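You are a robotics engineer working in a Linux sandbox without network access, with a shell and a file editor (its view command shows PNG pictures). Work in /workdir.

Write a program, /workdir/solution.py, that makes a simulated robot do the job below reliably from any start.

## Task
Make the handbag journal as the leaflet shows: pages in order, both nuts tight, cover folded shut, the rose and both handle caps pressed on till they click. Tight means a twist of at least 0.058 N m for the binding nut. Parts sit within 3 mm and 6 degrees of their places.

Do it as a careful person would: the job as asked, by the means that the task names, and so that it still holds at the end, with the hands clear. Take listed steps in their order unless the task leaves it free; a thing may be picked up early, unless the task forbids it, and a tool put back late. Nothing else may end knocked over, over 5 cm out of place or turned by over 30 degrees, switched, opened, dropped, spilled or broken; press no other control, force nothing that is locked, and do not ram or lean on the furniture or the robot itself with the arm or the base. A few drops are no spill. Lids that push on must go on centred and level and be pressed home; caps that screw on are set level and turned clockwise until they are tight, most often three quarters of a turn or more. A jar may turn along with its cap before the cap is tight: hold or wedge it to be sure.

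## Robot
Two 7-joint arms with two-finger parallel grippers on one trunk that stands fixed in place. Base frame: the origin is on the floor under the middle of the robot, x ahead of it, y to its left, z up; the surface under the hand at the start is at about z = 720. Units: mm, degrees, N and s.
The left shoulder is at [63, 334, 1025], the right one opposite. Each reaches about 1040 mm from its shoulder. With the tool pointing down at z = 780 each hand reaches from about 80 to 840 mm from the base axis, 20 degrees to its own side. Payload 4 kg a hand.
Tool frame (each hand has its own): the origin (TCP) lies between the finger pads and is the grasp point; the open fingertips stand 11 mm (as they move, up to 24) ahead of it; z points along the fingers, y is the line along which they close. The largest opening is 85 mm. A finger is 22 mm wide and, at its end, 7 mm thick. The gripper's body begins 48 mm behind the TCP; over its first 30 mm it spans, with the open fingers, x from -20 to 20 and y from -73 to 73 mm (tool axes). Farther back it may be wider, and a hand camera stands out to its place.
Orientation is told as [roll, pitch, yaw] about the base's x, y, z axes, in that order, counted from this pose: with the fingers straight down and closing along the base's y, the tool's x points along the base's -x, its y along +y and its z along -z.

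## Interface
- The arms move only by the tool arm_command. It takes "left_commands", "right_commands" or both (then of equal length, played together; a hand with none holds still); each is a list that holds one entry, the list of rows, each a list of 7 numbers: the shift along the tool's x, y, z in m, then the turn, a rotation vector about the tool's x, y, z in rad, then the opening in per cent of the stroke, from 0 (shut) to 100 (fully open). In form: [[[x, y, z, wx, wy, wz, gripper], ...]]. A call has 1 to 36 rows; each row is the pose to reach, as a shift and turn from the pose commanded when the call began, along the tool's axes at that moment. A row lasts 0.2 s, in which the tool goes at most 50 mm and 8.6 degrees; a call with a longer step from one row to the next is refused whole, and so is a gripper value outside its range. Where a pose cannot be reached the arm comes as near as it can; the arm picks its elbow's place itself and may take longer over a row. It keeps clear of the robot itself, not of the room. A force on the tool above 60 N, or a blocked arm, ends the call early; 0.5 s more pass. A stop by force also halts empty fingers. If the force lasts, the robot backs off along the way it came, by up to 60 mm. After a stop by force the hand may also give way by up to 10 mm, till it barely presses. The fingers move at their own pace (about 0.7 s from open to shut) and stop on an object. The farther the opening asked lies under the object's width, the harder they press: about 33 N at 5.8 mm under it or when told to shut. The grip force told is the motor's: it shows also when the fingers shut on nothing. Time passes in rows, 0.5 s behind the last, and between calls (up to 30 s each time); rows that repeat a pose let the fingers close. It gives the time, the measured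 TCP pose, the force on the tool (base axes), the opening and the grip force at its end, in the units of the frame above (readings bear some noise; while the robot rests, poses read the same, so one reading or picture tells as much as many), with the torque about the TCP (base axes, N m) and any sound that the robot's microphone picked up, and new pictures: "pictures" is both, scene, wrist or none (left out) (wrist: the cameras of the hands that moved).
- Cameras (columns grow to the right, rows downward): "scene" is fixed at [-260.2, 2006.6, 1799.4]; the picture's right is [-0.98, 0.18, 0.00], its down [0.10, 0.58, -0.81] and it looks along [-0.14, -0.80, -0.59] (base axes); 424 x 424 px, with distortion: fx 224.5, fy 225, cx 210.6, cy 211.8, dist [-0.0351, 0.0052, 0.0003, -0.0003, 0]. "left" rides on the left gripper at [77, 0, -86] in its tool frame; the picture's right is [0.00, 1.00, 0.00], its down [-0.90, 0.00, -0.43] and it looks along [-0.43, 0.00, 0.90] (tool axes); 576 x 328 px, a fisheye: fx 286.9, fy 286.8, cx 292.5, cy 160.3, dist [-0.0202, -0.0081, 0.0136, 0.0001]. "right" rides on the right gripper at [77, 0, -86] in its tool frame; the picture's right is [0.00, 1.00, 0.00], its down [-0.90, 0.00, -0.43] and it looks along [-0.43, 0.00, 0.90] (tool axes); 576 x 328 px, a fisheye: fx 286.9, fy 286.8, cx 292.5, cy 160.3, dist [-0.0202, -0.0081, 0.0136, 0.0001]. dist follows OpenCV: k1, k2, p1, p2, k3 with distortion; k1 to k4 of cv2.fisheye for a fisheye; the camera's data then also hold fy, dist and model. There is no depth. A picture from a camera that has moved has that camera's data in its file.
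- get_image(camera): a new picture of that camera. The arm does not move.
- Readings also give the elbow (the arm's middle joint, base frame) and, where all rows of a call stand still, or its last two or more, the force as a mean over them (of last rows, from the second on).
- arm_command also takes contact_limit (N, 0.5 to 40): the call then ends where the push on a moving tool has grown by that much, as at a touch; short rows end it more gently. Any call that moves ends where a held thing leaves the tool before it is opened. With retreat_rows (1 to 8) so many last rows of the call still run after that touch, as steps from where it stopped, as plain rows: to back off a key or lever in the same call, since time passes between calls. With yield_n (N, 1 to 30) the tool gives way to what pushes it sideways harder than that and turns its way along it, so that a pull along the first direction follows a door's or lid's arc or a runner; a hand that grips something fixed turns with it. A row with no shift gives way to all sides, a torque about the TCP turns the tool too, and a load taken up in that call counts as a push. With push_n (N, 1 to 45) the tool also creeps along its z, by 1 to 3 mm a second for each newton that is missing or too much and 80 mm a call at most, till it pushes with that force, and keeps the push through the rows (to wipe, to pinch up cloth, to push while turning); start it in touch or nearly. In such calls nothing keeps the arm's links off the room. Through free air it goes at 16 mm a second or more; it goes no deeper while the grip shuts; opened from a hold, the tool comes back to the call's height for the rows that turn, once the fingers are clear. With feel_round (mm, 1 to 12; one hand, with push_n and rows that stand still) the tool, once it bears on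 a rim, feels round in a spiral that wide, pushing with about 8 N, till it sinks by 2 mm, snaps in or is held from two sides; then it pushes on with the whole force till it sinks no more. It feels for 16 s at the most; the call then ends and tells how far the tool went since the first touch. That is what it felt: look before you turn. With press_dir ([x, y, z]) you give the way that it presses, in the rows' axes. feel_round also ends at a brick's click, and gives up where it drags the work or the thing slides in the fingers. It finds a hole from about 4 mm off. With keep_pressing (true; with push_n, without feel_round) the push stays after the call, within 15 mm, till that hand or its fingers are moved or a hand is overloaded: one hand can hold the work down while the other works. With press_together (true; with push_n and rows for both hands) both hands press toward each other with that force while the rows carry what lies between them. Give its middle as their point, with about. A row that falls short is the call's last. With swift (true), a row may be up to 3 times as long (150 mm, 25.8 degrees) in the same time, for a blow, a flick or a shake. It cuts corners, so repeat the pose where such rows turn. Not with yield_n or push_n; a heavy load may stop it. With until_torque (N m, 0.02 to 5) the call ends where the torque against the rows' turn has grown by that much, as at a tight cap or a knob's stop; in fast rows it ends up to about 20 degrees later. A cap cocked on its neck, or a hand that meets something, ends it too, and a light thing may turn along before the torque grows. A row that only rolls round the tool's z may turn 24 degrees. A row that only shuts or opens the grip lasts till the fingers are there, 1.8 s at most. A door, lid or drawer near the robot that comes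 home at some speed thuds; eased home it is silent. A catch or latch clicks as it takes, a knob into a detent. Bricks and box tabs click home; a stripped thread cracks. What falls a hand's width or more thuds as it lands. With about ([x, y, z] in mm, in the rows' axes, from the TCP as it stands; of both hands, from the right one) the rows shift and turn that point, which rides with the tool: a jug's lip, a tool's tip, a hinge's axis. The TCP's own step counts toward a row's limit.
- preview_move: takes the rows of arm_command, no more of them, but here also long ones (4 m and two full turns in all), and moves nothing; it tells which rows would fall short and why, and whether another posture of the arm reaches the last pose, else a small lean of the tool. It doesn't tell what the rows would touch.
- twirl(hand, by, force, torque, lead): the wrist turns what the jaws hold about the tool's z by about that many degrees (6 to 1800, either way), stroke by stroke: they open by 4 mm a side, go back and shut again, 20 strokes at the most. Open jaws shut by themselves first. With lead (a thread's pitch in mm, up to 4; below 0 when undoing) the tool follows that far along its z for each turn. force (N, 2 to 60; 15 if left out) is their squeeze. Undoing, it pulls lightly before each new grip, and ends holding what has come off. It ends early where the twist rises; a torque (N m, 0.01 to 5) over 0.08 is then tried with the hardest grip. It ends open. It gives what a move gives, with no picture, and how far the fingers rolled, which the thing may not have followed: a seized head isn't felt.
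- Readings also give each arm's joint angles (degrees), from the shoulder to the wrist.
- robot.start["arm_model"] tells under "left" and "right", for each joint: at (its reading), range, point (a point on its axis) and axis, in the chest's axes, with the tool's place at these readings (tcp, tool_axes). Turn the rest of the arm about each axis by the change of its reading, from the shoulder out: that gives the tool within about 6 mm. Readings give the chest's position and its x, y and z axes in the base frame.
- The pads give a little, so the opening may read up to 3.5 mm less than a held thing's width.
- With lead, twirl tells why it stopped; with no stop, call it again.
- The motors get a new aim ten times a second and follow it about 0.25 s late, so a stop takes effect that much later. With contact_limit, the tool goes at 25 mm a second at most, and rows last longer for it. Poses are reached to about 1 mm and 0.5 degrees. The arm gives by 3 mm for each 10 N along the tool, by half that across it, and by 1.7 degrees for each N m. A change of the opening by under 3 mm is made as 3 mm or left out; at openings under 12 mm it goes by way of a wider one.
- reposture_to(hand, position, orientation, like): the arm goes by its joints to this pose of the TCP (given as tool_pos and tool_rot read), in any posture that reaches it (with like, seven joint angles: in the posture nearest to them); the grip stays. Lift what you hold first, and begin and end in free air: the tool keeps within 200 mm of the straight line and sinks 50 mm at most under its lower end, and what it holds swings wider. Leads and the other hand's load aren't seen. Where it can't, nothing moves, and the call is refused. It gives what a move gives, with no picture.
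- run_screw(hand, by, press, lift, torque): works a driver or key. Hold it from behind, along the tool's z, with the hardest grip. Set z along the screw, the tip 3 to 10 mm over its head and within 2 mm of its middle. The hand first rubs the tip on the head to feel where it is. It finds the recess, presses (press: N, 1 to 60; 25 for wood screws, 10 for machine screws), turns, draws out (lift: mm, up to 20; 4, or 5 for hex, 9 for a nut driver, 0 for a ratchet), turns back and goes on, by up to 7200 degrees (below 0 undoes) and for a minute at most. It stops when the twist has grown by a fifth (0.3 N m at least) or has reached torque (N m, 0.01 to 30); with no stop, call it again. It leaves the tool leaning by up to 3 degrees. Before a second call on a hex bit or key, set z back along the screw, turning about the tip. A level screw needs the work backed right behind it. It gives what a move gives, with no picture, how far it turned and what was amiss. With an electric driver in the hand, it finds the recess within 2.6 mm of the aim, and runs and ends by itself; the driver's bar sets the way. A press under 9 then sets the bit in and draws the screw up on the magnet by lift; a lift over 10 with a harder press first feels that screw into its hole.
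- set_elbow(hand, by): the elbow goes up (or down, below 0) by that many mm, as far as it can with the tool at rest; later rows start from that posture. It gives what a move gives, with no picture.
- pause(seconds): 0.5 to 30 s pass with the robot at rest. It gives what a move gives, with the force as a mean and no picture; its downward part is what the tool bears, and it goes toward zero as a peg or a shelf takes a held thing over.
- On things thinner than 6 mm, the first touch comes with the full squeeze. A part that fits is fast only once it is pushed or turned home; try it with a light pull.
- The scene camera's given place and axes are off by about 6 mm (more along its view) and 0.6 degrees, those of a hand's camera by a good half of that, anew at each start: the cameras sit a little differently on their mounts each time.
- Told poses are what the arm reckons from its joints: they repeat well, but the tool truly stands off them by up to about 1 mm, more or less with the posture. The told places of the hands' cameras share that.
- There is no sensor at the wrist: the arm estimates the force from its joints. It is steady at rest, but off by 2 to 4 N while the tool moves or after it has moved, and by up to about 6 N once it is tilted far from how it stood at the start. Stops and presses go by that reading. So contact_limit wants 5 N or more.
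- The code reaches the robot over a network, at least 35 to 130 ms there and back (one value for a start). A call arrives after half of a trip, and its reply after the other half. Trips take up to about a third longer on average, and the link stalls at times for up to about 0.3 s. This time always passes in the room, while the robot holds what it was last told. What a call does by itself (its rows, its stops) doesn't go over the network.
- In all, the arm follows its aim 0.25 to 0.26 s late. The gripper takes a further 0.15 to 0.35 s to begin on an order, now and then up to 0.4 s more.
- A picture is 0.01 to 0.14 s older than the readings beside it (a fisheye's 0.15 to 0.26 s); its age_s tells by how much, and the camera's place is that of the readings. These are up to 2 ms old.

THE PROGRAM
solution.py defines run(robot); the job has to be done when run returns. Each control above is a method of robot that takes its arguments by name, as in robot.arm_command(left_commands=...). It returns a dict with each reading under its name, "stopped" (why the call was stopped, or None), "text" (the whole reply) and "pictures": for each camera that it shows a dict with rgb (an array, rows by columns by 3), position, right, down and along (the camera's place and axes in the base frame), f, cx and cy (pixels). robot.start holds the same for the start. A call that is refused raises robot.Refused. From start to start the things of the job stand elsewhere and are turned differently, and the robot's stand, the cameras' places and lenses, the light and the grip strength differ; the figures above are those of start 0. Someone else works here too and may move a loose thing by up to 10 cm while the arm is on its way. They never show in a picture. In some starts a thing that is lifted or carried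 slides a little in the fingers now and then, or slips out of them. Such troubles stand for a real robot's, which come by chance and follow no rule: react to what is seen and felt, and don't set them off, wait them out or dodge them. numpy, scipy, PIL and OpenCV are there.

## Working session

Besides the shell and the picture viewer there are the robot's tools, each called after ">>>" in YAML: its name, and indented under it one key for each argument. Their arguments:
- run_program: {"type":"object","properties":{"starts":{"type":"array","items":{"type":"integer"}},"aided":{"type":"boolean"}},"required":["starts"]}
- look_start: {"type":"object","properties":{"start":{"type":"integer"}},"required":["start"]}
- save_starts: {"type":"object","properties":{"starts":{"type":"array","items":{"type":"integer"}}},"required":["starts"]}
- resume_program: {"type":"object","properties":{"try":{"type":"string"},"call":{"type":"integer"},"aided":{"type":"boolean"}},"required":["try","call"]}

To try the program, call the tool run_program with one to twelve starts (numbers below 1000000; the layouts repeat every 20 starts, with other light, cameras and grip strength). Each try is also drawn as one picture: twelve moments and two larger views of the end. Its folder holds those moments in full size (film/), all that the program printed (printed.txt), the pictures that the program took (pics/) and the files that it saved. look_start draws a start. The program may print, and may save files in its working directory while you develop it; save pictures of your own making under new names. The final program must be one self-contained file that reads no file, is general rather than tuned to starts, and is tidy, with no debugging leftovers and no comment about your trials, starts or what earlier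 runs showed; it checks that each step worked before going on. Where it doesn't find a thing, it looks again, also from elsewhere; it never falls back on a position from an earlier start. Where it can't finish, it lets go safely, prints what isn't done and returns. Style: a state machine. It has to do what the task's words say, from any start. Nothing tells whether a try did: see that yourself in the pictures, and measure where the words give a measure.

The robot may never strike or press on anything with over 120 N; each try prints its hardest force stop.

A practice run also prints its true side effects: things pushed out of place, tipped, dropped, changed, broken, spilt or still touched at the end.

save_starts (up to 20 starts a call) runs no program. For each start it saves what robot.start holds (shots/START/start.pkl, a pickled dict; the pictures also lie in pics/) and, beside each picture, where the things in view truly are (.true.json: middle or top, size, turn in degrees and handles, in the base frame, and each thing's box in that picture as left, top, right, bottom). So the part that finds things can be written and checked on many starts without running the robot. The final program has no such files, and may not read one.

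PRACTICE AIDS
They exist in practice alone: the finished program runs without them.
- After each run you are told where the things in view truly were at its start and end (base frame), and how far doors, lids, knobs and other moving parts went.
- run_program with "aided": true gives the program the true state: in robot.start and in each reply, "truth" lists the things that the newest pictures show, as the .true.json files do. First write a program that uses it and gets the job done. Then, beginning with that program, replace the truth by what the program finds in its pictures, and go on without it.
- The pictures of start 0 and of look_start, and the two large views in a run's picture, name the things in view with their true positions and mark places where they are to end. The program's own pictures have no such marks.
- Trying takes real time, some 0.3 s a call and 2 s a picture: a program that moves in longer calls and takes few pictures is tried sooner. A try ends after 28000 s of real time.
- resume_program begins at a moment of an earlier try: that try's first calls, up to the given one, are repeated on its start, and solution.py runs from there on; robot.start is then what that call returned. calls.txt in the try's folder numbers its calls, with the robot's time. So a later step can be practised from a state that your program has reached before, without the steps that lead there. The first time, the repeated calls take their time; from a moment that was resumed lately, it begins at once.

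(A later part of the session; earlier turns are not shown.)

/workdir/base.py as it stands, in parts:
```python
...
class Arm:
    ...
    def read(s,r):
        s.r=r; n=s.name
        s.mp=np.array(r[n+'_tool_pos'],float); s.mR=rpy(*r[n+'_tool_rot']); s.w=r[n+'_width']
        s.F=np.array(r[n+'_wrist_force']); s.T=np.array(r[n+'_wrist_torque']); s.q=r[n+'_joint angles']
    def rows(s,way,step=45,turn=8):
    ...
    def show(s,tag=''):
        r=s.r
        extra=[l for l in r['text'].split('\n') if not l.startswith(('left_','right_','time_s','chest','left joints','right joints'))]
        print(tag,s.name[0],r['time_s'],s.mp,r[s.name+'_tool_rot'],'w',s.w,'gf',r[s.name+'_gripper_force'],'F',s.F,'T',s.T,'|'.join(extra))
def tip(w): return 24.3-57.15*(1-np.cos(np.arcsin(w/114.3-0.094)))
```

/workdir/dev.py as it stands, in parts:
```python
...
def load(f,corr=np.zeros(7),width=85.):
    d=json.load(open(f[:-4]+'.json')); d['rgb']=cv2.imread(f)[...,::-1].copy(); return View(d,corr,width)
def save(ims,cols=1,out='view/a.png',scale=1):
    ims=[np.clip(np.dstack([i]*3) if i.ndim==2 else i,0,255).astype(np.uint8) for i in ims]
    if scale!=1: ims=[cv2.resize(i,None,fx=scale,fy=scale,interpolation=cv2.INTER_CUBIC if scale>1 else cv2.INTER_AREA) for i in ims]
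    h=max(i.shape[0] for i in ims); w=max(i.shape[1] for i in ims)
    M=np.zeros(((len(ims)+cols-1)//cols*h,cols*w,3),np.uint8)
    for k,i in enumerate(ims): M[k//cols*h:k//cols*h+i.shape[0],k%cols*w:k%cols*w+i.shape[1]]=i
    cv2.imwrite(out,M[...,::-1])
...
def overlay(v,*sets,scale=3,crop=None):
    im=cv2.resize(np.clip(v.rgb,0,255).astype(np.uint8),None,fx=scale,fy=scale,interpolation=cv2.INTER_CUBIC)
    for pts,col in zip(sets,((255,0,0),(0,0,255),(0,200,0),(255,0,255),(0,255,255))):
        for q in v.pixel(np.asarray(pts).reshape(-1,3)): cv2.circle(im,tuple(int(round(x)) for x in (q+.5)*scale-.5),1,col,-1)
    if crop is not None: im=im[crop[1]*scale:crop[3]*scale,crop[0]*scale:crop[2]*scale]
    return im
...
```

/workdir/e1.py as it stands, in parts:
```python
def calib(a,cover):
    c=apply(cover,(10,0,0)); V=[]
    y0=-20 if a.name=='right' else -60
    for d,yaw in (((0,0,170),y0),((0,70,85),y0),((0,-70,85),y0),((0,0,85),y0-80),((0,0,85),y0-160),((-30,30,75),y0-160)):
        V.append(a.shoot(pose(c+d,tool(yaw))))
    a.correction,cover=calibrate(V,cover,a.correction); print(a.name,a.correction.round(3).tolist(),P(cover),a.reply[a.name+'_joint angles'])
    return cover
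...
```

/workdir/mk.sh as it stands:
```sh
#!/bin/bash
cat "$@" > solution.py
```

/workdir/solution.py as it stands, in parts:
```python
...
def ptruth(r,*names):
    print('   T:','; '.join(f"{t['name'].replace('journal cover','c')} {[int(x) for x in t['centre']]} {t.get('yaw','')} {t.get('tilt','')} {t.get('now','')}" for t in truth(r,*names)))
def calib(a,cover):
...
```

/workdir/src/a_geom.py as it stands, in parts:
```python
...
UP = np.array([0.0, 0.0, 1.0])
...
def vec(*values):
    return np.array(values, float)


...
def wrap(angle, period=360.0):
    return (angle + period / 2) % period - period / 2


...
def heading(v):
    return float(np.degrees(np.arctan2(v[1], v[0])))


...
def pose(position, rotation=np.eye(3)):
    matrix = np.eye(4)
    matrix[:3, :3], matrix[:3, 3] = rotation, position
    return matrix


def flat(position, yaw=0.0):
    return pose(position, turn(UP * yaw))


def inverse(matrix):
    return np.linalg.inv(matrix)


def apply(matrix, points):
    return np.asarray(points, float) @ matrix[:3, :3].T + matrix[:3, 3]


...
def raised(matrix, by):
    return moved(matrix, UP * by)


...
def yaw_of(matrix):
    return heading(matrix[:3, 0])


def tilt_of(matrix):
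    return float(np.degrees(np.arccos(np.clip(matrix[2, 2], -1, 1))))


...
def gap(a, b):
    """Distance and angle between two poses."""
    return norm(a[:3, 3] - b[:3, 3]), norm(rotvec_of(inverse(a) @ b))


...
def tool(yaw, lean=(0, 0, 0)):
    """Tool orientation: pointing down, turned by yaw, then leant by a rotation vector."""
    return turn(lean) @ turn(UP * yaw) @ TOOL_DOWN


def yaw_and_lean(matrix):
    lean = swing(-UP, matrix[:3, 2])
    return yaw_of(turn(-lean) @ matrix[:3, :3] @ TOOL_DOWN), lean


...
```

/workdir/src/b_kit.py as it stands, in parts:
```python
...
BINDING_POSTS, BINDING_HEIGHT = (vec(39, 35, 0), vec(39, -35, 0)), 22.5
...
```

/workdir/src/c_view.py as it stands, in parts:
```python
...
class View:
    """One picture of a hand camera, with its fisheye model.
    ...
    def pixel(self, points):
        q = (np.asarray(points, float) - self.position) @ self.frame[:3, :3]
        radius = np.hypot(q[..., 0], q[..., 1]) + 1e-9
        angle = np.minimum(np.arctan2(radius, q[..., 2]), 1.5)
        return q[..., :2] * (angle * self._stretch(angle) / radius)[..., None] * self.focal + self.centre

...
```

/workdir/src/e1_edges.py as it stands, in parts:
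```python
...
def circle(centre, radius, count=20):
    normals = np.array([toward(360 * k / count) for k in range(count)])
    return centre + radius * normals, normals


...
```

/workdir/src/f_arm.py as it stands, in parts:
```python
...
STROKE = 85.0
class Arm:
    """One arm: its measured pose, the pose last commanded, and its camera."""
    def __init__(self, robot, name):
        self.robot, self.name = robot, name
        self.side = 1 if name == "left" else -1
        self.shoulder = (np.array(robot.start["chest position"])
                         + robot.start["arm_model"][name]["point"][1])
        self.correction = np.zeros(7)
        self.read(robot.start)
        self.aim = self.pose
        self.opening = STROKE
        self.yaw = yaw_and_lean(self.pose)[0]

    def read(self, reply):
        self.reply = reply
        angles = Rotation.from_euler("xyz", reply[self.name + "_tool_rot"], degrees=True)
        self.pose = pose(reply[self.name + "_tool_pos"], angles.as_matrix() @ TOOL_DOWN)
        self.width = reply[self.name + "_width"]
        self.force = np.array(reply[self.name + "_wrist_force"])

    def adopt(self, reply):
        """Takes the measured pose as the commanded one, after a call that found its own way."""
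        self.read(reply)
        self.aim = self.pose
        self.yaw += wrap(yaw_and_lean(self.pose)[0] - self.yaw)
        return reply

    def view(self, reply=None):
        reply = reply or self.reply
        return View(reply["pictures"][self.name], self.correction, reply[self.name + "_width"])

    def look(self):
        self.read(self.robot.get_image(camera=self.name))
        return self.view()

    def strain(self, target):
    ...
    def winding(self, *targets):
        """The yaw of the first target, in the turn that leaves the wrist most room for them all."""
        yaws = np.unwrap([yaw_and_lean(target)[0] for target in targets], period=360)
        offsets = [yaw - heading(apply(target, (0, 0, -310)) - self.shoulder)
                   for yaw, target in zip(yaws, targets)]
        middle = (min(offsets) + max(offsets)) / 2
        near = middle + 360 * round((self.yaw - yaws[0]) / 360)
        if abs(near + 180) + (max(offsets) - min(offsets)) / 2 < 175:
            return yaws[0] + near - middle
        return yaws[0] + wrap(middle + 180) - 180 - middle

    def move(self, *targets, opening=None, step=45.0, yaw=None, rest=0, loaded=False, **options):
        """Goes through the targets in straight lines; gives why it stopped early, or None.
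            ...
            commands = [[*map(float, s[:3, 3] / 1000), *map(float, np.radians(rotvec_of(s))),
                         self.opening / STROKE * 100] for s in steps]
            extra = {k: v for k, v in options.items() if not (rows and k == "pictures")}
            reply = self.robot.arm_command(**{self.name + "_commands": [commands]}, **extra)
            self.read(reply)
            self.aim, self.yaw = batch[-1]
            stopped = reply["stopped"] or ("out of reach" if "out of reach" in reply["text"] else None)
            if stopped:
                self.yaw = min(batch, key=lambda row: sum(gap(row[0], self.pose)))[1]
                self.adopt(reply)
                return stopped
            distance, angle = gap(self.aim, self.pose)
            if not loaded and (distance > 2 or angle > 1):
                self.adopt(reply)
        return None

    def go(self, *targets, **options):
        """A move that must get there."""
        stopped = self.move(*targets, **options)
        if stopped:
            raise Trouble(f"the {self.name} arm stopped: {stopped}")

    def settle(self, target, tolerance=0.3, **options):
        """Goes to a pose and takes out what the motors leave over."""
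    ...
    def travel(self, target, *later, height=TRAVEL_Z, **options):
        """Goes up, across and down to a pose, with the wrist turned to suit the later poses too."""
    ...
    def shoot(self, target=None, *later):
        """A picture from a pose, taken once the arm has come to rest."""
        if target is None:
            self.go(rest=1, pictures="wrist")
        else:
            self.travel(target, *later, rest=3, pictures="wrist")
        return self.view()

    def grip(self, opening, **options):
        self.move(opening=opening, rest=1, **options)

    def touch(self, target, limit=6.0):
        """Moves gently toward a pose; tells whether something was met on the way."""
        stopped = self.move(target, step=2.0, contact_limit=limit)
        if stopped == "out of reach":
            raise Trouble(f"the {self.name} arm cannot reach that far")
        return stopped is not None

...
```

View /workdir/view/a.png

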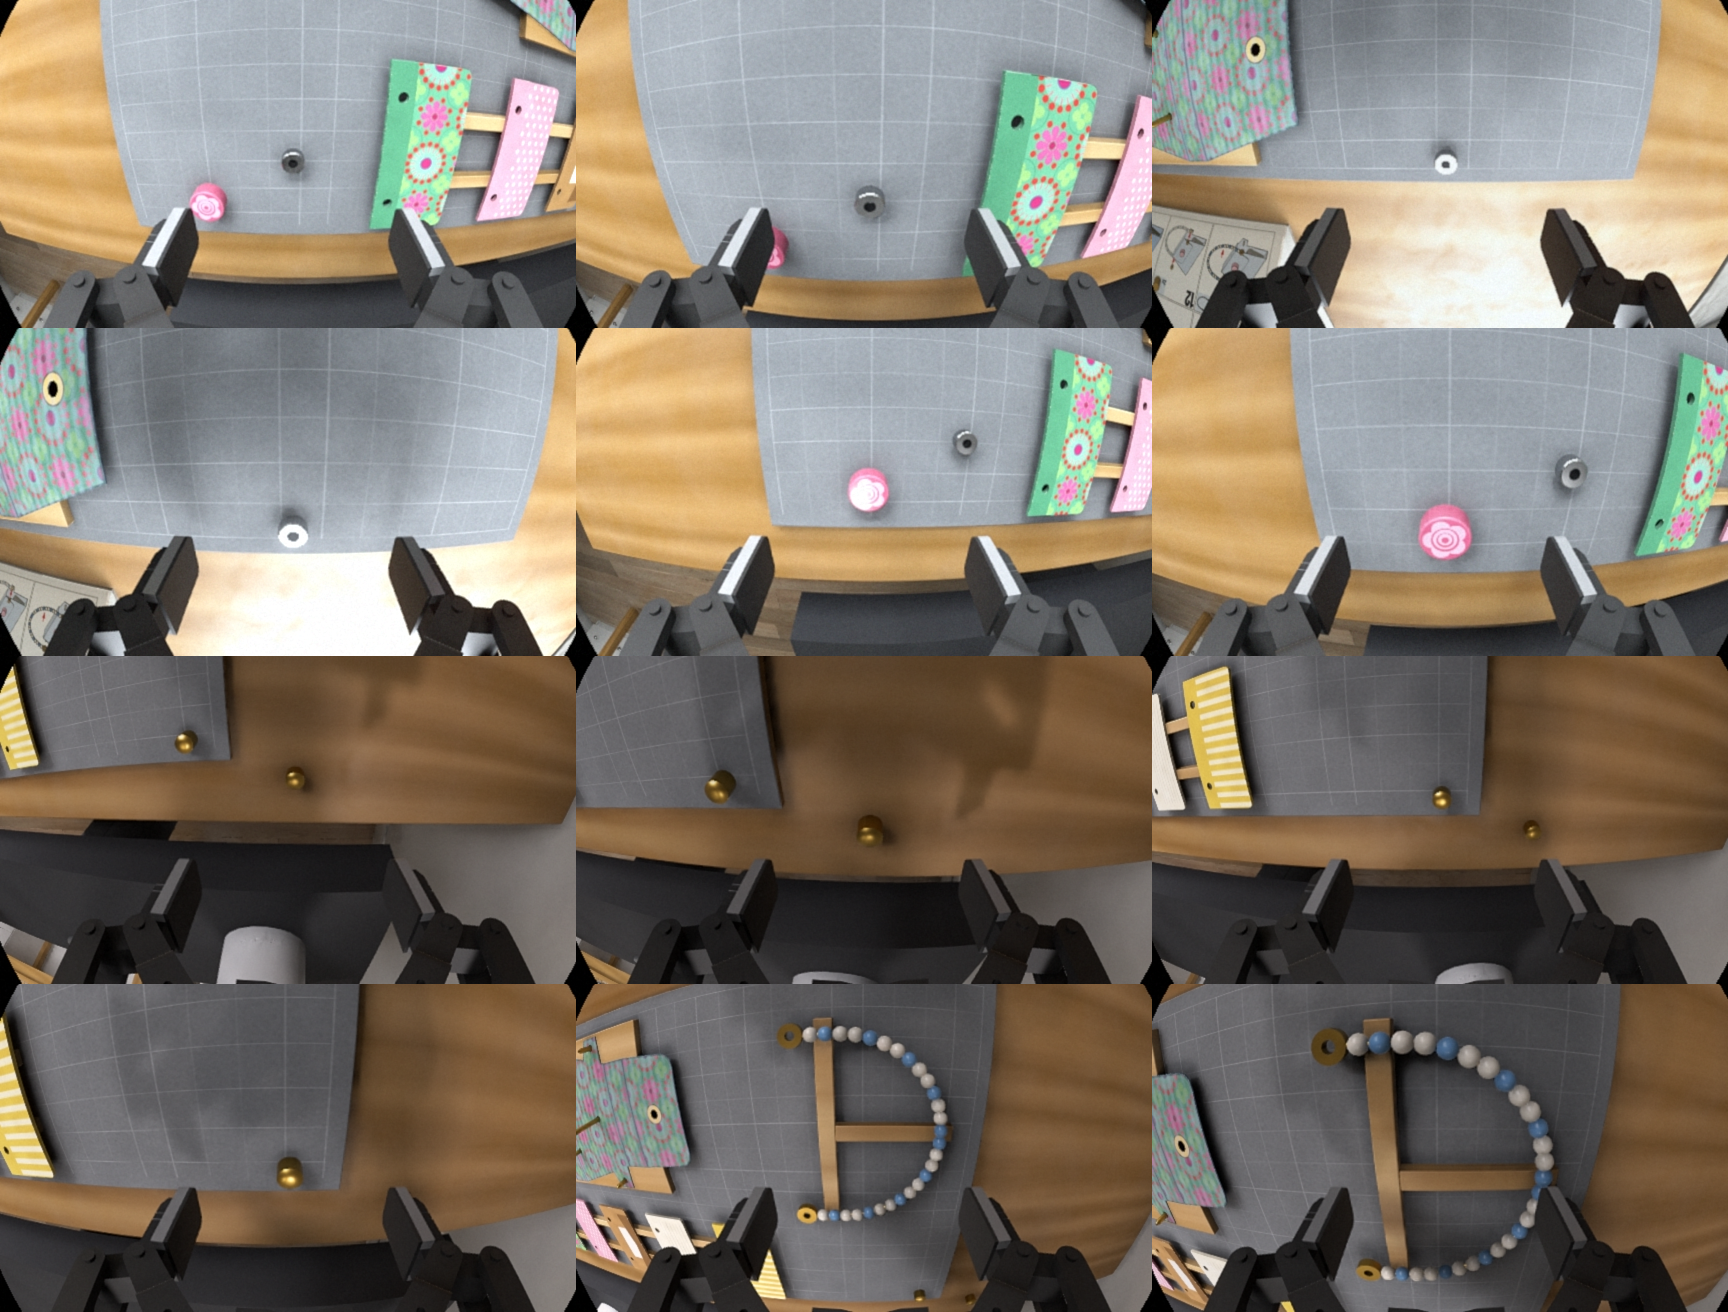

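```bash
cd /workdir && cat > t1.py <<'E'
from dev import *
cl=vec(0.006,0.4,1.772,0.064,-0.206,-0.041,0); cr=vec(-0.838,0.81,-5.277,-0.289,0.517,-0.01,-0.02)
ims=[]
def crop(f,c,p,r,zs):
    v=load('runs/009_start6/pics/'+f+'.png',c); q=v.pixel(vec(*p,zs[-1])).round().astype(int)
    sets=[circle(vec(*p,z),r,16)[0] for z in zs]
    ims.append(overlay(v,*sets,scale=6,crop=(q[0]-35,q[1]-38,q[0]+35,q[1]+32)))
crop('015_left',cl,(339.7,334.5),7,(726,734));crop('018_left',cl,(339.7,334.5),7,(726,734));crop('023_left',cl,(590.7,315.5),7,(726,734));crop('028_left',cl,(308.7,391.5),12,(726,737))
crop('045_right',cr,(263,-365),6.5,(720,732));crop('045_right',cr,(294,-294),6.5,(726,738));crop('049_right',cr,(294,-294),6.5,(726,738));crop('053_right',cr,(560,-187),8,(732,738))
save(ims,4)
E
python3 t1.py
```

```text
(no output)
```

View /workdir/view/a.png

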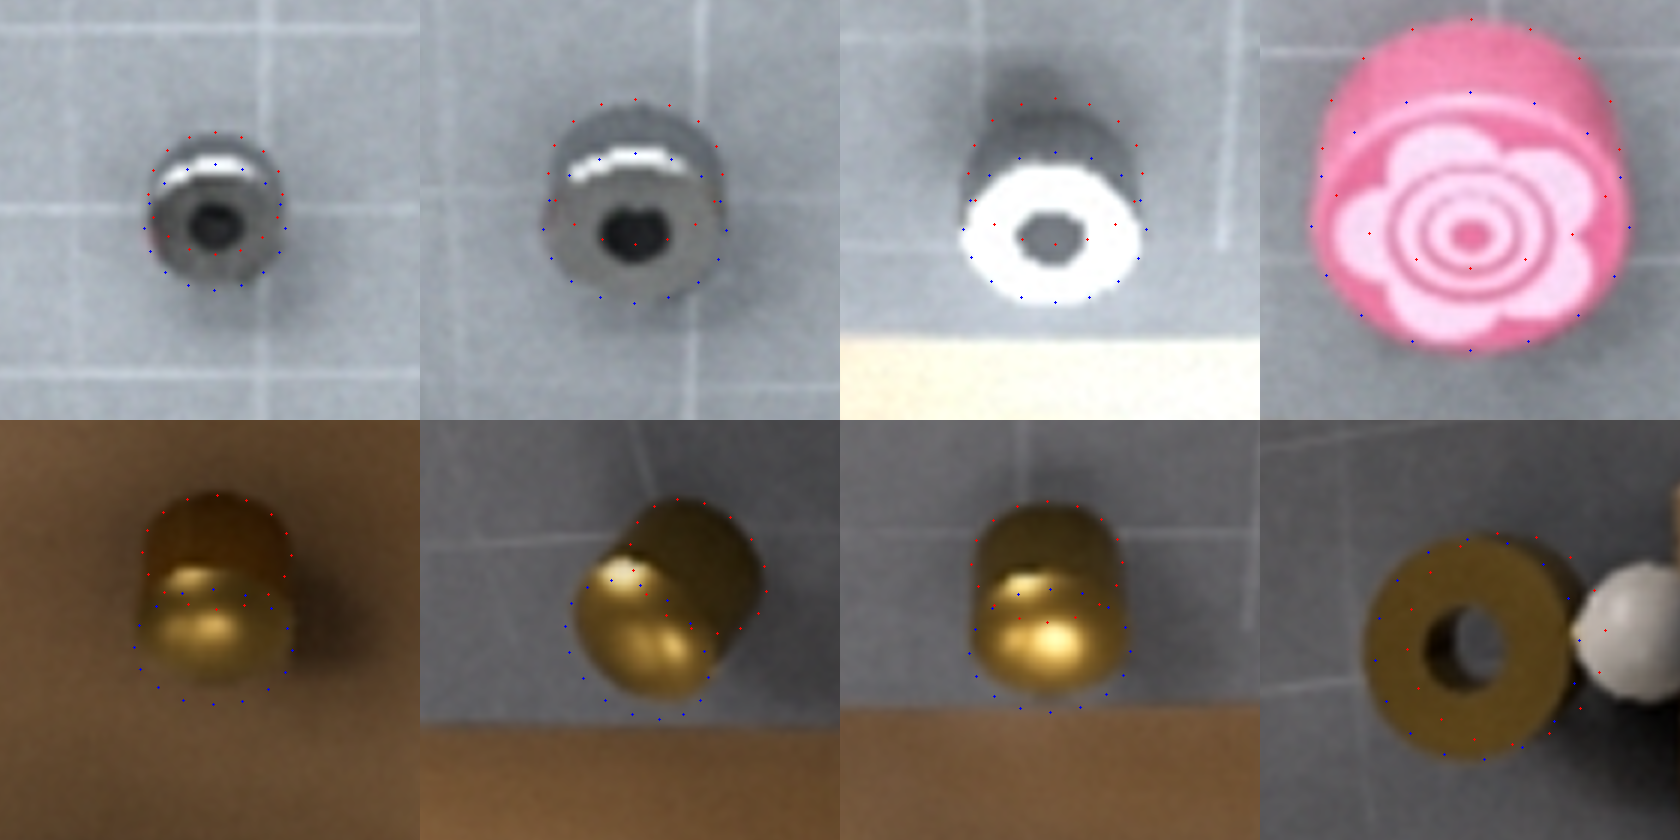

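```bash
cd /workdir && cat > dbg.py <<'E'

np.set_printoptions(suppress=True,linewidth=200,precision=2)
def P(m): return None if m is None else (m[:3,3].round(2).tolist(),round(yaw_of(m),2),round(tilt_of(m),2))
def extra(r): return '|'.join(l for l in r['text'].split('\n') if not l.startswith(('left_','right_','time_s','chest','left joints','right joints')))
def show(a,tag=''):
    r=a.reply
    print(tag,a.name[0],r['time_s'],a.pose[:3,3],r[a.name+'_tool_rot'],'w',a.width,'gf',r[a.name+'_gripper_force'],'F',a.force,'T',r[a.name+'_wrist_torque'],extra(r)[:260])
def truth(r,*names):
    out=[t for t in r.get('truth',[]) if any(n in t['name'] for n in names)]
    return out
def ptruth(r,*names):
    print('   T:','; '.join(f"{t['name'].replace('journal cover','c')} {[int(x) for x in t['centre']]} {t.get('yaw','')} {t.get('tilt','')} {t.get('now','')}" for t in truth(r,*names)))
def resumed(robot):
    if 'arm_model' not in robot.start:
        robot.start['arm_model']={n:{'point':[[0,0,0],[63,s*334,0]]} for n,s in(('left',1),('right',-1))}
    L,R=Arm(robot,'left'),Arm(robot,'right')
    L.correction=vec(0.006,0.4,1.772,0.064,-0.206,-0.041,0); R.correction=vec(-0.838,0.81,-5.277,-0.289,0.517,-0.01,-0.02)
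    for a in (L,R):
        a.opening=min(85,a.width)
        q7=robot.start[a.name+'_joint angles'][6]; az=heading(apply(a.pose,(0,0,-310))-a.shoulder)
        want=-a.side*q7-180+az; a.yaw=want+wrap(a.yaw-want); print(a.name,'yaw',a.yaw,'want',want)
    return L,R
E
cat > e2.py <<'E'
def run(robot):
    L,R=resumed(robot); a=L
    cover=flat((512.7,48.3,735.6),90)
    nut=flat((339.7,334.5,726))
    G=pose((0,0,24.3+1.5),tool(-180))
    a.travel(raised(nut@G,14),opening=32); a.settle(raised(nut@G,10)); a.touch(nut@G); a.grip(11,pictures='wrist'); show(a,'grip')
    held=inverse(a.pose)@nut
    post=apply(cover,BINDING_POSTS[0]+UP*BINDING_HEIGHT)
    a.travel(flat(post+UP*6,130)@inverse(held),height=790); a.settle(flat(post+UP*2,130)@inverse(held)); a.shoot(); show(a,'over')
    print('touch',a.touch(flat(post-UP*10,130)@inverse(held)),'nut bottom over cover',apply(a.pose@held,(0,0,0))-cover[:3,3]); show(a)
    a.shoot()
    for k in range(7):
        s=a.move(a.aim@flat((0,0,0),45),push_n=6,until_torque=0.08,loaded=True); show(a,f'turn {k} {s}')
        a.adopt(a.reply)
        if s: break
    a.shoot(); ptruth(a.reply,'nut','cover ')
E
./mk.sh src/[a-f]*.py dbg.py e2.py
```

```text
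(no output)
```

>>> resume_program:
  try: "runs/009_start6"
  call: 142
  aided: true

```text
start 6: the program ran to its end; ended at 256 s after 16 calls; force stops 0; side effects: hj nut0 is still touched; picture: runs/010_start6/film.png
truly, at the start (base frame, mm): journal cover middle [512.0, 49.0, 753.0], turned -90.0 degrees; board page middle [347.0, 70.0, 735.0], turned -90.0 degrees; board page middle [347.0, -115.0, 735.0], turned -90.0 degrees; board page middle [347.0, 255.0, 735.0], turned -90.0 degrees; board page middle [347.0, -22.0, 735.0], turned -90.0 degrees; board page middle [347.0, 163.0, 735.0], turned -90.0 degrees; bead handle middle [492.0, -233.0, 738.0], turned -90.0 degrees; binding nut middle [339.0, 335.0, 730.0], turned 73.0 degrees; binding nut middle [590.0, 316.0, 730.0], turned -96.0 degrees; rose button middle [308.0, 392.0, 732.0], turned 0.0 degrees; handle cap middle [263.0, -363.0, 726.0], turned -38.0 degrees; handle cap middle [294.0, -292.0, 732.0], turned 83.0 degrees; journal cover flap middle [512.0, -58.0, 735.0], turned to -0.0 degrees (shut 90.0, open 0.0); journal cover top strip middle [512.0, -16.0, 735.0], turned to -0.0 degrees (shut 90.0, open 0.0); journal cover front panel middle [512.0, 172.0, 735.0], turned to -0.0 degrees (shut 90.0, open 0.0); handle rest middle [492.0, -246.0, 730.0], turned -90.0 degrees
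truly, at the end (base frame, mm): journal cover middle [513.0, 49.0, 753.0], turned -90.0 degrees; board page middle [514.0, 70.0, 737.0], turned -89.0 degrees; board page middle [514.0, 70.0, 740.0], turned -89.0 degrees; board page middle [514.0, 70.0, 743.0], turned -89.0 degrees; board page middle [514.0, 70.0, 746.0], turned -89.0 degrees; board page middle [514.0, 70.0, 749.0], turned -89.0 degrees; bead handle middle [492.0, -233.0, 738.0], turned -90.0 degrees; binding nut middle [478.0, 88.0, 759.0], turned 167.0 degrees; handle cap middle [294.0, -292.0, 732.0], turned 83.0 degrees; journal cover spine middle [513.0, 113.0, 735.0], turned to 0.1 degrees (shut 90.0, open 0.0); pressing block middle [512.0, 66.0, 730.0], turned -90.0 degrees; project board middle [442.0, 70.0, 723.0], turned -90.0 degrees; journal cover front panel middle [513.0, 172.0, 735.0], turned to -0.2 degrees (shut 90.0, open 0.0); journal cover top strip middle [513.0, -16.0, 735.0], turned to 0.5 degrees (shut 90.0, open 0.0); page rest middle [347.0, 66.0, 730.0], turned -90.0 degrees; journal cover flap middle [513.0, -58.0, 735.0], turned to 0.1 degrees (shut 90.0, open 0.0)
truly, parts that move: journal cover flap turns from 90 (shut) to 0 (open) degrees: -0 at the start, -0 to 0.1 on the way, 0.1 at the end; journal cover top strip turns from 90 (shut) to 0 (open) degrees: -0 at the start, -0 to 0.5 on the way, 0.5 at the end; journal cover front panel turns from 90 (shut) to 0 (open) degrees: -0 at the start, -0.2 to -0 on the way, -0.2 at the end; journal cover spine turns from 90 (shut) to 0 (open) degrees: 0 at the start, 0 to 0.1 on the way, 0.1 at the end
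left yaw -180.3003490665593 want -163.0159246538642
right yaw -180.09999999999997 want -175.0200828990549
grip l 242.7 [339.3 334.1 752.2] [0.1, 0.3, -179.9] w 12.7 gf 16.4 F [-1.2  1.   0.9] T [-0.15, -0.17, 0.11] 
over l 250.8 [478.4  87.4 786.6] [0.0, 0.6, -50.1] w 12.7 gf 19.9 F [ 0.7 -1.2  0.7] T [0.08, 0.05, -0.01] 
touch True nut bottom over cover [-34.69  39.23  19.  ]
 l 252.6 [478.7  87.4 780.8] [0.0, 0.6, -50.1] w 12.7 gf 20.0 F [-0.9  0.7  1.2] T [-0.11, -0.11, -0.04] stopped in row 6 (left hand): the force on the tool changed by as much as was asked; the commanded pose now lies on the row's line, as far along as the tool got
turn 0 stopped in row 5 (left hand): the torque grew by the amount asked; the commanded pose is now the measured one l 255.2 [478.2  87.2 780.7] [0.2, 0.7, -81.1] w 12.7 gf 18.9 F [-0.1  1.2 -0.5] T [-0.22, -0.03, 0.01] stopped in row 5 (left hand): the torque grew by the amount asked; the commanded pose is now the measured one
   T: binding nut [478, 88, 759] 167.0 0 ; binding nut [590, 316, 730] -96.0 0 ; c spine [513, 113, 735]   0.1; c front panel [513, 172, 735]   -0.2
```

```bash
cd /workdir && cat > e3.py <<'E'
def run(robot):
    L,R=resumed(robot); a=L
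    for k in range(6):
        r=robot.twirl(hand='left',by=360,force=15,lead=1.0,torque=0.075); a.adopt(r); show(a,f'twirl {k}'); print(extra(r)[260:])
        a.look(); ptruth(a.reply,'nut'); print([ (t['centre'],t['yaw']) for t in truth(a.reply,'journal cover') if t['name']=='journal cover'])
E
./mk.sh src/[a-f]*.py dbg.py e3.py; tail -5 runs/010_start6/calls.txt
```

```text
154 250.8 s arm_command
155 252.6 s arm_command
156 253.4 s arm_command
157 255.2 s arm_command
158 256.0 s arm_command
```

>>> resume_program:
  try: "runs/010_start6"
  call: 156
  aided: true

```text
start 6: the program crashed; ended at 276 s after 2 calls; force stops 0; side effects: none; picture: runs/011_start6/film.png
truly, at the start (base frame, mm): journal cover middle [512.0, 49.0, 753.0], turned -90.0 degrees; board page middle [347.0, 70.0, 735.0], turned -90.0 degrees; board page middle [347.0, -115.0, 735.0], turned -90.0 degrees; board page middle [347.0, 255.0, 735.0], turned -90.0 degrees; board page middle [347.0, -22.0, 735.0], turned -90.0 degrees; board page middle [347.0, 163.0, 735.0], turned -90.0 degrees; bead handle middle [492.0, -233.0, 738.0], turned -90.0 degrees; binding nut middle [339.0, 335.0, 730.0], turned 73.0 degrees; binding nut middle [590.0, 316.0, 730.0], turned -96.0 degrees; rose button middle [308.0, 392.0, 732.0], turned 0.0 degrees; handle cap middle [263.0, -363.0, 726.0], turned -38.0 degrees; handle cap middle [294.0, -292.0, 732.0], turned 83.0 degrees; journal cover flap middle [512.0, -58.0, 735.0], turned to -0.0 degrees (shut 90.0, open 0.0); journal cover top strip middle [512.0, -16.0, 735.0], turned to -0.0 degrees (shut 90.0, open 0.0); journal cover front panel middle [512.0, 172.0, 735.0], turned to -0.0 degrees (shut 90.0,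 open 0.0); handle rest middle [492.0, -246.0, 730.0], turned -90.0 degrees
truly, at the end (base frame, mm): journal cover middle [508.0, 45.0, 753.0], turned -97.0 degrees; board page middle [511.0, 66.0, 737.0], turned -96.0 degrees; board page middle [511.0, 66.0, 740.0], turned -96.0 degrees; board page middle [511.0, 66.0, 743.0], turned -96.0 degrees; board page middle [511.0, 66.0, 746.0], turned -96.0 degrees; board page middle [511.0, 66.0, 749.0], turned -96.0 degrees; bead handle middle [492.0, -233.0, 738.0], turned -90.0 degrees; binding nut middle [478.0, 88.0, 758.0], turned -162.0 degrees; binding nut middle [590.0, 316.0, 730.0], turned -96.0 degrees; handle cap middle [294.0, -292.0, 732.0], turned 83.0 degrees; journal cover spine middle [516.0, 109.0, 735.0], turned to 0.4 degrees (shut 90.0, open 0.0); pressing block middle [512.0, 66.0, 730.0], turned -90.0 degrees; project board middle [442.0, 70.0, 723.0], turned -90.0 degrees; journal cover front panel middle [523.0, 168.0, 735.0], turned to -0.1 degrees (shut 90.0, open 0.0); journal cover top strip middle [501.0, -19.0, 735.0], turned to 0.5 degrees (shut 90.0, open 0.0); page rest middle [347.0, 66.0, 730.0], turned -90.0 degrees
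truly, parts that move: journal cover flap turns from 90 (shut) to 0 (open) degrees: -0 at the start, -0 to 0.1 on the way, 0.1 at the end; journal cover top strip turns from 90 (shut) to 0 (open) degrees: -0 at the start, -0 to 0.5 on the way, 0.5 at the end; journal cover front panel turns from 90 (shut) to 0 (open) degrees: -0 at the start, -0.2 to -0 on the way, -0.1 at the end; journal cover spine turns from 90 (shut) to 0 (open) degrees: 0 at the start, 0 to 0.4 on the way, 0.4 at the end
left yaw -50.099999999999994 want -65.28895639831359
right yaw -180.10000000000002 want -175.01301421151038
twirl 0 l 275.4 [478.   88.  779.7] [-0.5, -0.5, 129.9] w 21.1 gf 0.0 F [-1.6  0.8  0.1] T [-0.09, -0.33, -0.14] fingers rolled: 360.0|strokes: 3

Traceback (most recent call last):
  File "solution.py", line 682, in run
    a.look(); ptruth(a.reply,'nut'); print([ (t['centre'],t['yaw']) for t in truth(a.reply,'journal cover') if t['name']=='journal cover'])
    ~~~~~~^^
  File "solution.py", line 537, in look
    self.read(self.robot.get_image(camera=self.name))
    ~~~~~~~~~^^^^^^^^^^^^^^^^^^^^^^^^^^^^^^^^^^^^^^^^
  File "solution.py", line 520, in read
    angles = Rotation.from_euler("xyz", reply[self.name + "_tool_rot"], degrees=True)
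                                        ~~~~~^^^^^^^^^^^^^^^^^^^^^^^^^
KeyError: 'left_tool_rot'
```

```bash
cd /workdir && python3 - <<'E'
s=open('src/f_arm.py').read()
s=s.replace('''    def view(self, reply=None):
        reply = reply or self.reply
        return View(reply["pictures"][self.name], self.correction, reply[self.name + "_width"])

    def look(self):
        self.read(self.robot.get_image(camera=self.name))
        return self.view()
''','''    def view(self):
        return View(self.reply["pictures"][self.name], self.correction, self.width)
''')
open('src/f_arm.py','w').write(s)
E
cat > e3.py <<'E'
def hold(a,cover,u,v,lean=45):
    rot=tool(-360,(lean,0,0))
    a.grip(0)
    tip=pose(apply(cover,(u,v,0)),rot)@pose((0,0,-24))
    a.travel(raised(tip,18)); print('held',a.touch(raised(tip,-3))); a.go(raised(a.aim,-2.5),loaded=True,rest=2); show(a,'hold')
def run(robot):
    L,R=resumed(robot); a=L
    hold(R,flat((512.1,46.8,735.6),90),-68,0)
    for k in range(7):
        r=robot.twirl(hand='left',by=360,force=15,lead=1.0,torque=0.075); a.adopt(r); show(a,f'twirl {k}'); print(extra(r)[260:])
        r=robot.get_image(camera='left'); ptruth(r,'nut','page')
        if 'stop' in a.reply['text']: break
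    a.shoot(raised(a.aim,40))
E
./mk.sh src/[a-f]*.py dbg.py e3.py
```

```text
(no output)
```

>>> resume_program:
  try: "runs/010_start6"
  call: 156
  aided: true

```text
start 6: the program crashed; ended at 450 s after 18 calls; force stops 0; side effects: hj cover strip is still touched; hj cover flap is still touched; picture: runs/012_start6/film.png
truly, at the start (base frame, mm): journal cover middle [512.0, 49.0, 753.0], turned -90.0 degrees; board page middle [347.0, 70.0, 735.0], turned -90.0 degrees; board page middle [347.0, -115.0, 735.0], turned -90.0 degrees; board page middle [347.0, 255.0, 735.0], turned -90.0 degrees; board page middle [347.0, -22.0, 735.0], turned -90.0 degrees; board page middle [347.0, 163.0, 735.0], turned -90.0 degrees; bead handle middle [492.0, -233.0, 738.0], turned -90.0 degrees; binding nut middle [339.0, 335.0, 730.0], turned 73.0 degrees; binding nut middle [590.0, 316.0, 730.0], turned -96.0 degrees; rose button middle [308.0, 392.0, 732.0], turned 0.0 degrees; handle cap middle [263.0, -363.0, 726.0], turned -38.0 degrees; handle cap middle [294.0, -292.0, 732.0], turned 83.0 degrees; journal cover flap middle [512.0, -58.0, 735.0], turned to -0.0 degrees (shut 90.0, open 0.0); journal cover top strip middle [512.0, -16.0, 735.0], turned to -0.0 degrees (shut 90.0, open 0.0); journal cover front panel middle [512.0, 172.0, 735.0], turned to -0.0 degrees (shut 90.0, open 0.0); handle rest middle [492.0, -246.0, 730.0], turned -90.0 degrees
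truly, at the end (base frame, mm): journal cover middle [514.0, 49.0, 753.0], turned -90.0 degrees; board page middle [515.0, 70.0, 737.0], turned -89.0 degrees; board page middle [515.0, 70.0, 740.0], turned -89.0 degrees; board page middle [515.0, 71.0, 743.0], turned -89.0 degrees; board page middle [515.0, 70.0, 746.0], turned -89.0 degrees; board page middle [515.0, 70.0, 749.0], turned -89.0 degrees; bead handle middle [492.0, -233.0, 738.0], turned -90.0 degrees; binding nut middle [479.0, 89.0, 754.0], turned -154.0 degrees; binding nut middle [590.0, 316.0, 730.0], turned -96.0 degrees; rose button middle [308.0, 392.0, 732.0], turned 0.0 degrees; journal cover flap middle [513.0, -58.0, 735.0], turned to 0.0 degrees (shut 90.0, open 0.0); journal cover top strip middle [514.0, -16.0, 735.0], turned to -0.0 degrees (shut 90.0, open 0.0); journal cover spine middle [515.0, 113.0, 735.0], turned to 0.4 degrees (shut 90.0, open 0.0); pressing block middle [513.0, 66.0, 730.0], turned -90.0 degrees; project board middle [442.0, 70.0, 723.0], turned -90.0 degrees; journal cover front panel middle [515.0, 173.0, 735.0], turned to -0.1 degrees (shut 90.0, open 0.0)
truly, parts that move: journal cover flap turns from 90 (shut) to 0 (open) degrees: -0 at the start, -0 to 0.1 on the way, 0 at the end; journal cover top strip turns from 90 (shut) to 0 (open) degrees: -0 at the start, -0 to 0.5 on the way, -0 at the end; journal cover front panel turns from 90 (shut) to 0 (open) degrees: -0 at the start, -0.2 to -0 on the way, -0.1 at the end; journal cover spine turns from 90 (shut) to 0 (open) degrees: 0.1 at the start, 0.1 to 0.4 on the way, 0.4 at the end
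ard page [514, 70, 740] -89.0 0 ; board page [514, 70, 743] -89.0 0 ; board page [514, 70, 746] -89.0 0 ; board page [514, 70, 749] -89.0 0 ; binding nut [479, 88, 756] -163.0 0 ; binding nut [590, 316, 730] -96.0 0 
twirl 3 l 374.5 [478.8  88.7 778.3] [0.8, 0.6, -50.2] w 20.1 gf 0.0 F [ 0.1  0.5 -0.7] T [-0.22, -0.07, -0.04] fingers rolled: 360.0|strokes: 3

   T: board page [515, 70, 737] -89.0 0 ; board page [515, 70, 740] -89.0 0 ; board page [515, 71, 743] -89.0 0 ; board page [515, 71, 746] -89.0 0 ; board page [515, 71, 749] -89.0 0 ; binding nut [479, 89, 756] -163.0 0 ; binding nut [590, 316, 730] -96.0 0 
twirl 4 l 406.3 [479.3  87.8 777.9] [1.0, 0.4, -50.5] w 20.1 gf 0.1 F [-0.4 -0.6 -0.8] T [0.06, -0.24, -0.11] fingers rolled: 360.0|strokes: 3

   T: board page [515, 70, 737] -89.0 0 ; board page [515, 70, 740] -89.0 0 ; board page [515, 71, 743] -89.0 0 ; board page [515, 71, 746] -89.0 0 ; board page [515, 71, 749] -89.0 0 ; binding nut [479, 89, 755] -163.0 0 ; binding nut [590, 316, 730] -96.0 0 
twirl 5 l 446.3 [478.5  88.5 777.5] [0.7, -0.7, 4.5] w 20.1 gf 0.0 F [-0.3  0.6 -0.4] T [-0.06, -0.28, -0.17] fingers rolled: 336.0|strokes: 4|stopped: the twist at the wrist rose to the torque asked for

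   T: board page [515, 70, 737] -89.0 0 ; board page [515, 70, 740] -89.0 0 ; board page [515, 71, 743] -89.0 0 ; board page [515, 70, 746] -89.0 0 ; board page [515, 70, 749] -89.0 0 ; binding nut [479, 89, 754] -154.0 0 ; binding nut [590, 316, 730] -96.0 0 
Traceback (most recent call last):
  File "solution.py", line 685, in run
    a.shoot(raised(a.aim,40))
    ~~~~~~~^^^^^^^^^^^^^^^^^^
  File "solution.py", line 630, in shoot
    self.travel(target, *later, rest=3, pictures="wrist")
    ~~~~~~~~~~~^^^^^^^^^^^^^^^^^^^^^^^^^^^^^^^^^^^^^^^^^^
  File "solution.py", line 620, in travel
    self.go(*way, above, yaw=self.winding(target, *later),
    ~~~~~~~^^^^^^^^^^^^^^^^^^^^^^^^^^^^^^^^^^^^^^^^^^^^^^^
  File "solution.py", line 602, in go
    raise Trouble(f"the {self.name} arm stopped: {stopped}")
<run_path>.Trouble: the left arm stopped: out of reach
```

```bash
cd /workdir && grep -v '^   T' runs/012_start6/printed.txt | cut -c1-260 | head -30; grep -o 'binding nut \[4[^;]*' runs/012_start6/printed.txt; tail -8 runs/012_start6/calls.txt
```

```text
left yaw -50.099999999999994 want -65.28895639831359
right yaw -180.10000000000002 want -175.01301421151038
held True
hold r 266.8 [511.3 -39.3 755.3] [45.3, -0.1, 0.1] w 0.0 gf 26.7 F [-0.1 -2.6  9.3] T [-0.06, 0.17, 0.07] 
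twirl 0 l 288.8 [478.4  88.1 779.8] [-0.2, -0.5, 129.7] w 21.1 gf 0.1 F [-0.2  1.1 -1.3] T [-0.15, -0.23, -0.03] fingers rolled: 360.0|strokes: 3

twirl 1 l 311.5 [479.1  88.1 779.2] [0.3, 0.8, -50.4] w 21.1 gf 0.0 F [-0.3  1.5 -0.4] T [-0.3, -0.26, -0.18] fingers rolled: 360.0|strokes: 3

twirl 2 l 343.0 [478.6  88.1 778.8] [0.7, 0.8, -50.2] w 21.1 gf 0.1 F [-1.9  0.9  0. ] T [-0.17, -0.31, -0.04] fingers rolled: 360.0|strokes: 3

twirl 3 l 374.5 [478.8  88.7 778.3] [0.8, 0.6, -50.2] w 20.1 gf 0.0 F [ 0.1  0.5 -0.7] T [-0.22, -0.07, -0.04] fingers rolled: 360.0|strokes: 3

twirl 4 l 406.3 [479.3  87.8 777.9] [1.0, 0.4, -50.5] w 20.1 gf 0.1 F [-0.4 -0.6 -0.8] T [0.06, -0.24, -0.11] fingers rolled: 360.0|strokes: 3

twirl 5 l 446.3 [478.5  88.5 777.5] [0.7, -0.7, 4.5] w 20.1 gf 0.0 F [-0.3  0.6 -0.4] T [-0.06, -0.28, -0.17] fingers rolled: 336.0|strokes: 4|stopped: the twist at the wrist rose to the torque asked for

Traceback (most recent call last):
  File "solution.py", line 685, in run
    a.shoot(raised(a.aim,40))
    ~~~~~~~^^^^^^^^^^^^^^^^^^
  File "solution.py", line 630, in shoot
    self.travel(target, *later, rest=3, pictures="wrist")
    ~~~~~~~~~~~^^^^^^^^^^^^^^^^^^^^^^^^^^^^^^^^^^^^^^^^^^
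  File "solution.py", line 620, in travel
    self.go(*way, above, yaw=self.winding(target, *later),
    ~~~~~~~^^^^^^^^^^^^^^^^^^^^^^^^^^^^^^^^^^^^^^^^^^^^^^^
binding nut [478, 88, 758] -162.0 0 
binding nut [479, 88, 757] -163.0 0 
binding nut [479, 88, 756] -163.0 0 
binding nut [479, 89, 756] -163.0 0 
binding nut [479, 89, 755] -163.0 0 
binding nut [479, 89, 754] -154.0 0 
167 343.1 s get_image
168 374.5 s twirl
169 374.6 s get_image
170 406.3 s twirl
171 406.4 s get_image
172 446.3 s twirl
173 446.4 s get_image
174 450.4 s arm_command
```

View /workdir/runs/012_start6/film.png

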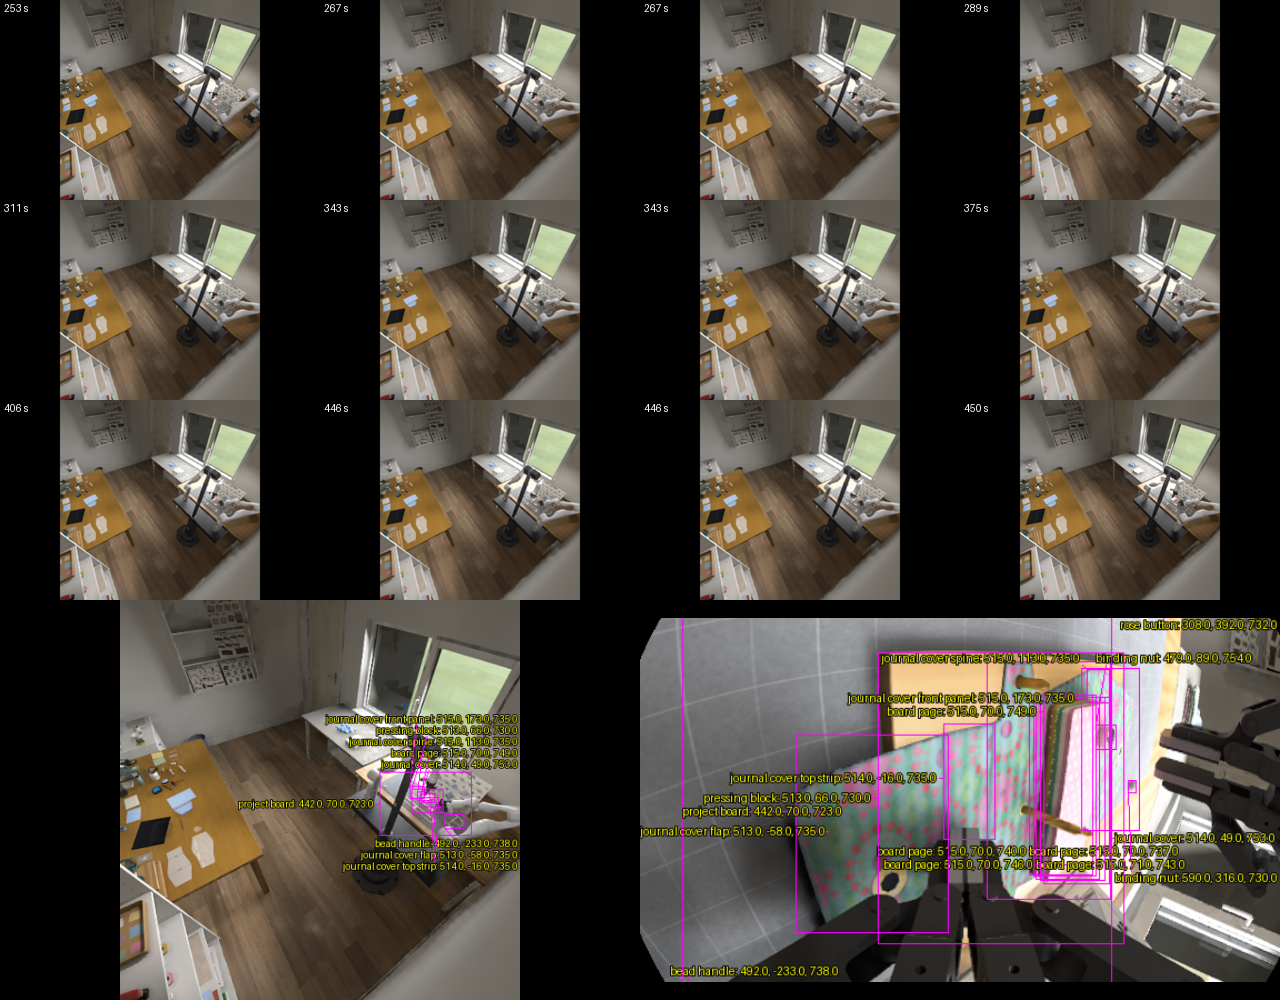

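```bash
cd /workdir && python3 - <<'E'
s=open('src/f_arm.py').read()
s=s.replace('''        self.read(robot.start)
        self.aim = self.pose
        self.opening = STROKE
        self.yaw = yaw_and_lean(self.pose)[0]
''','''        self.adopt(robot.start)
        self.opening = STROKE
''')
s=s.replace('''        self.yaw += wrap(yaw_and_lean(self.pose)[0] - self.yaw)
        return reply
''','''        wound = self.bearing(self.pose) - 180 - self.side * reply[self.name + "_joint angles"][6]
        self.yaw = wound + wrap(yaw_and_lean(self.pose)[0] - wound)
        return reply

    def bearing(self, target):
        """The direction in which the wrist lies from the shoulder."""
        return heading(apply(target, (0, 0, -310)) - self.shoulder)
''')
s=s.replace('''        offsets = [yaw - heading(apply(target, (0, 0, -310)) - self.shoulder)
                   for yaw, target in zip(yaws, targets)]''','''        offsets = [yaw - self.bearing(target) for yaw, target in zip(yaws, targets)]''')
s=s.replace('''                self.yaw = min(batch, key=lambda row: sum(gap(row[0], self.pose)))[1]
''','')
open('src/f_arm.py','w').write(s)
s=open('dbg.py').read()
s=s[:s.index("        q7=robot")]+"    return L,R\n"
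open('dbg.py','w').write(s)
E
cat > e3.py <<'E'
def run(robot):
    L,R=resumed(robot); a=L
    for t in (0.06,0.075,0.09,0.11,0.14,0.18,0.24,0.32):
        r=robot.twirl(hand='left',by=90,force=15,lead=0.8,torque=t); a.adopt(r); print(t,r['time_s'],a.yaw,extra(r))
        r=robot.get_image(camera='left'); print([(t['centre'],t['yaw']) for t in truth(r,'nut','page')][-3:-1])
        if 'crack' in a.reply['text']: break
E
./mk.sh src/[a-f]*.py dbg.py e3.py
```

```text
(no output)
```

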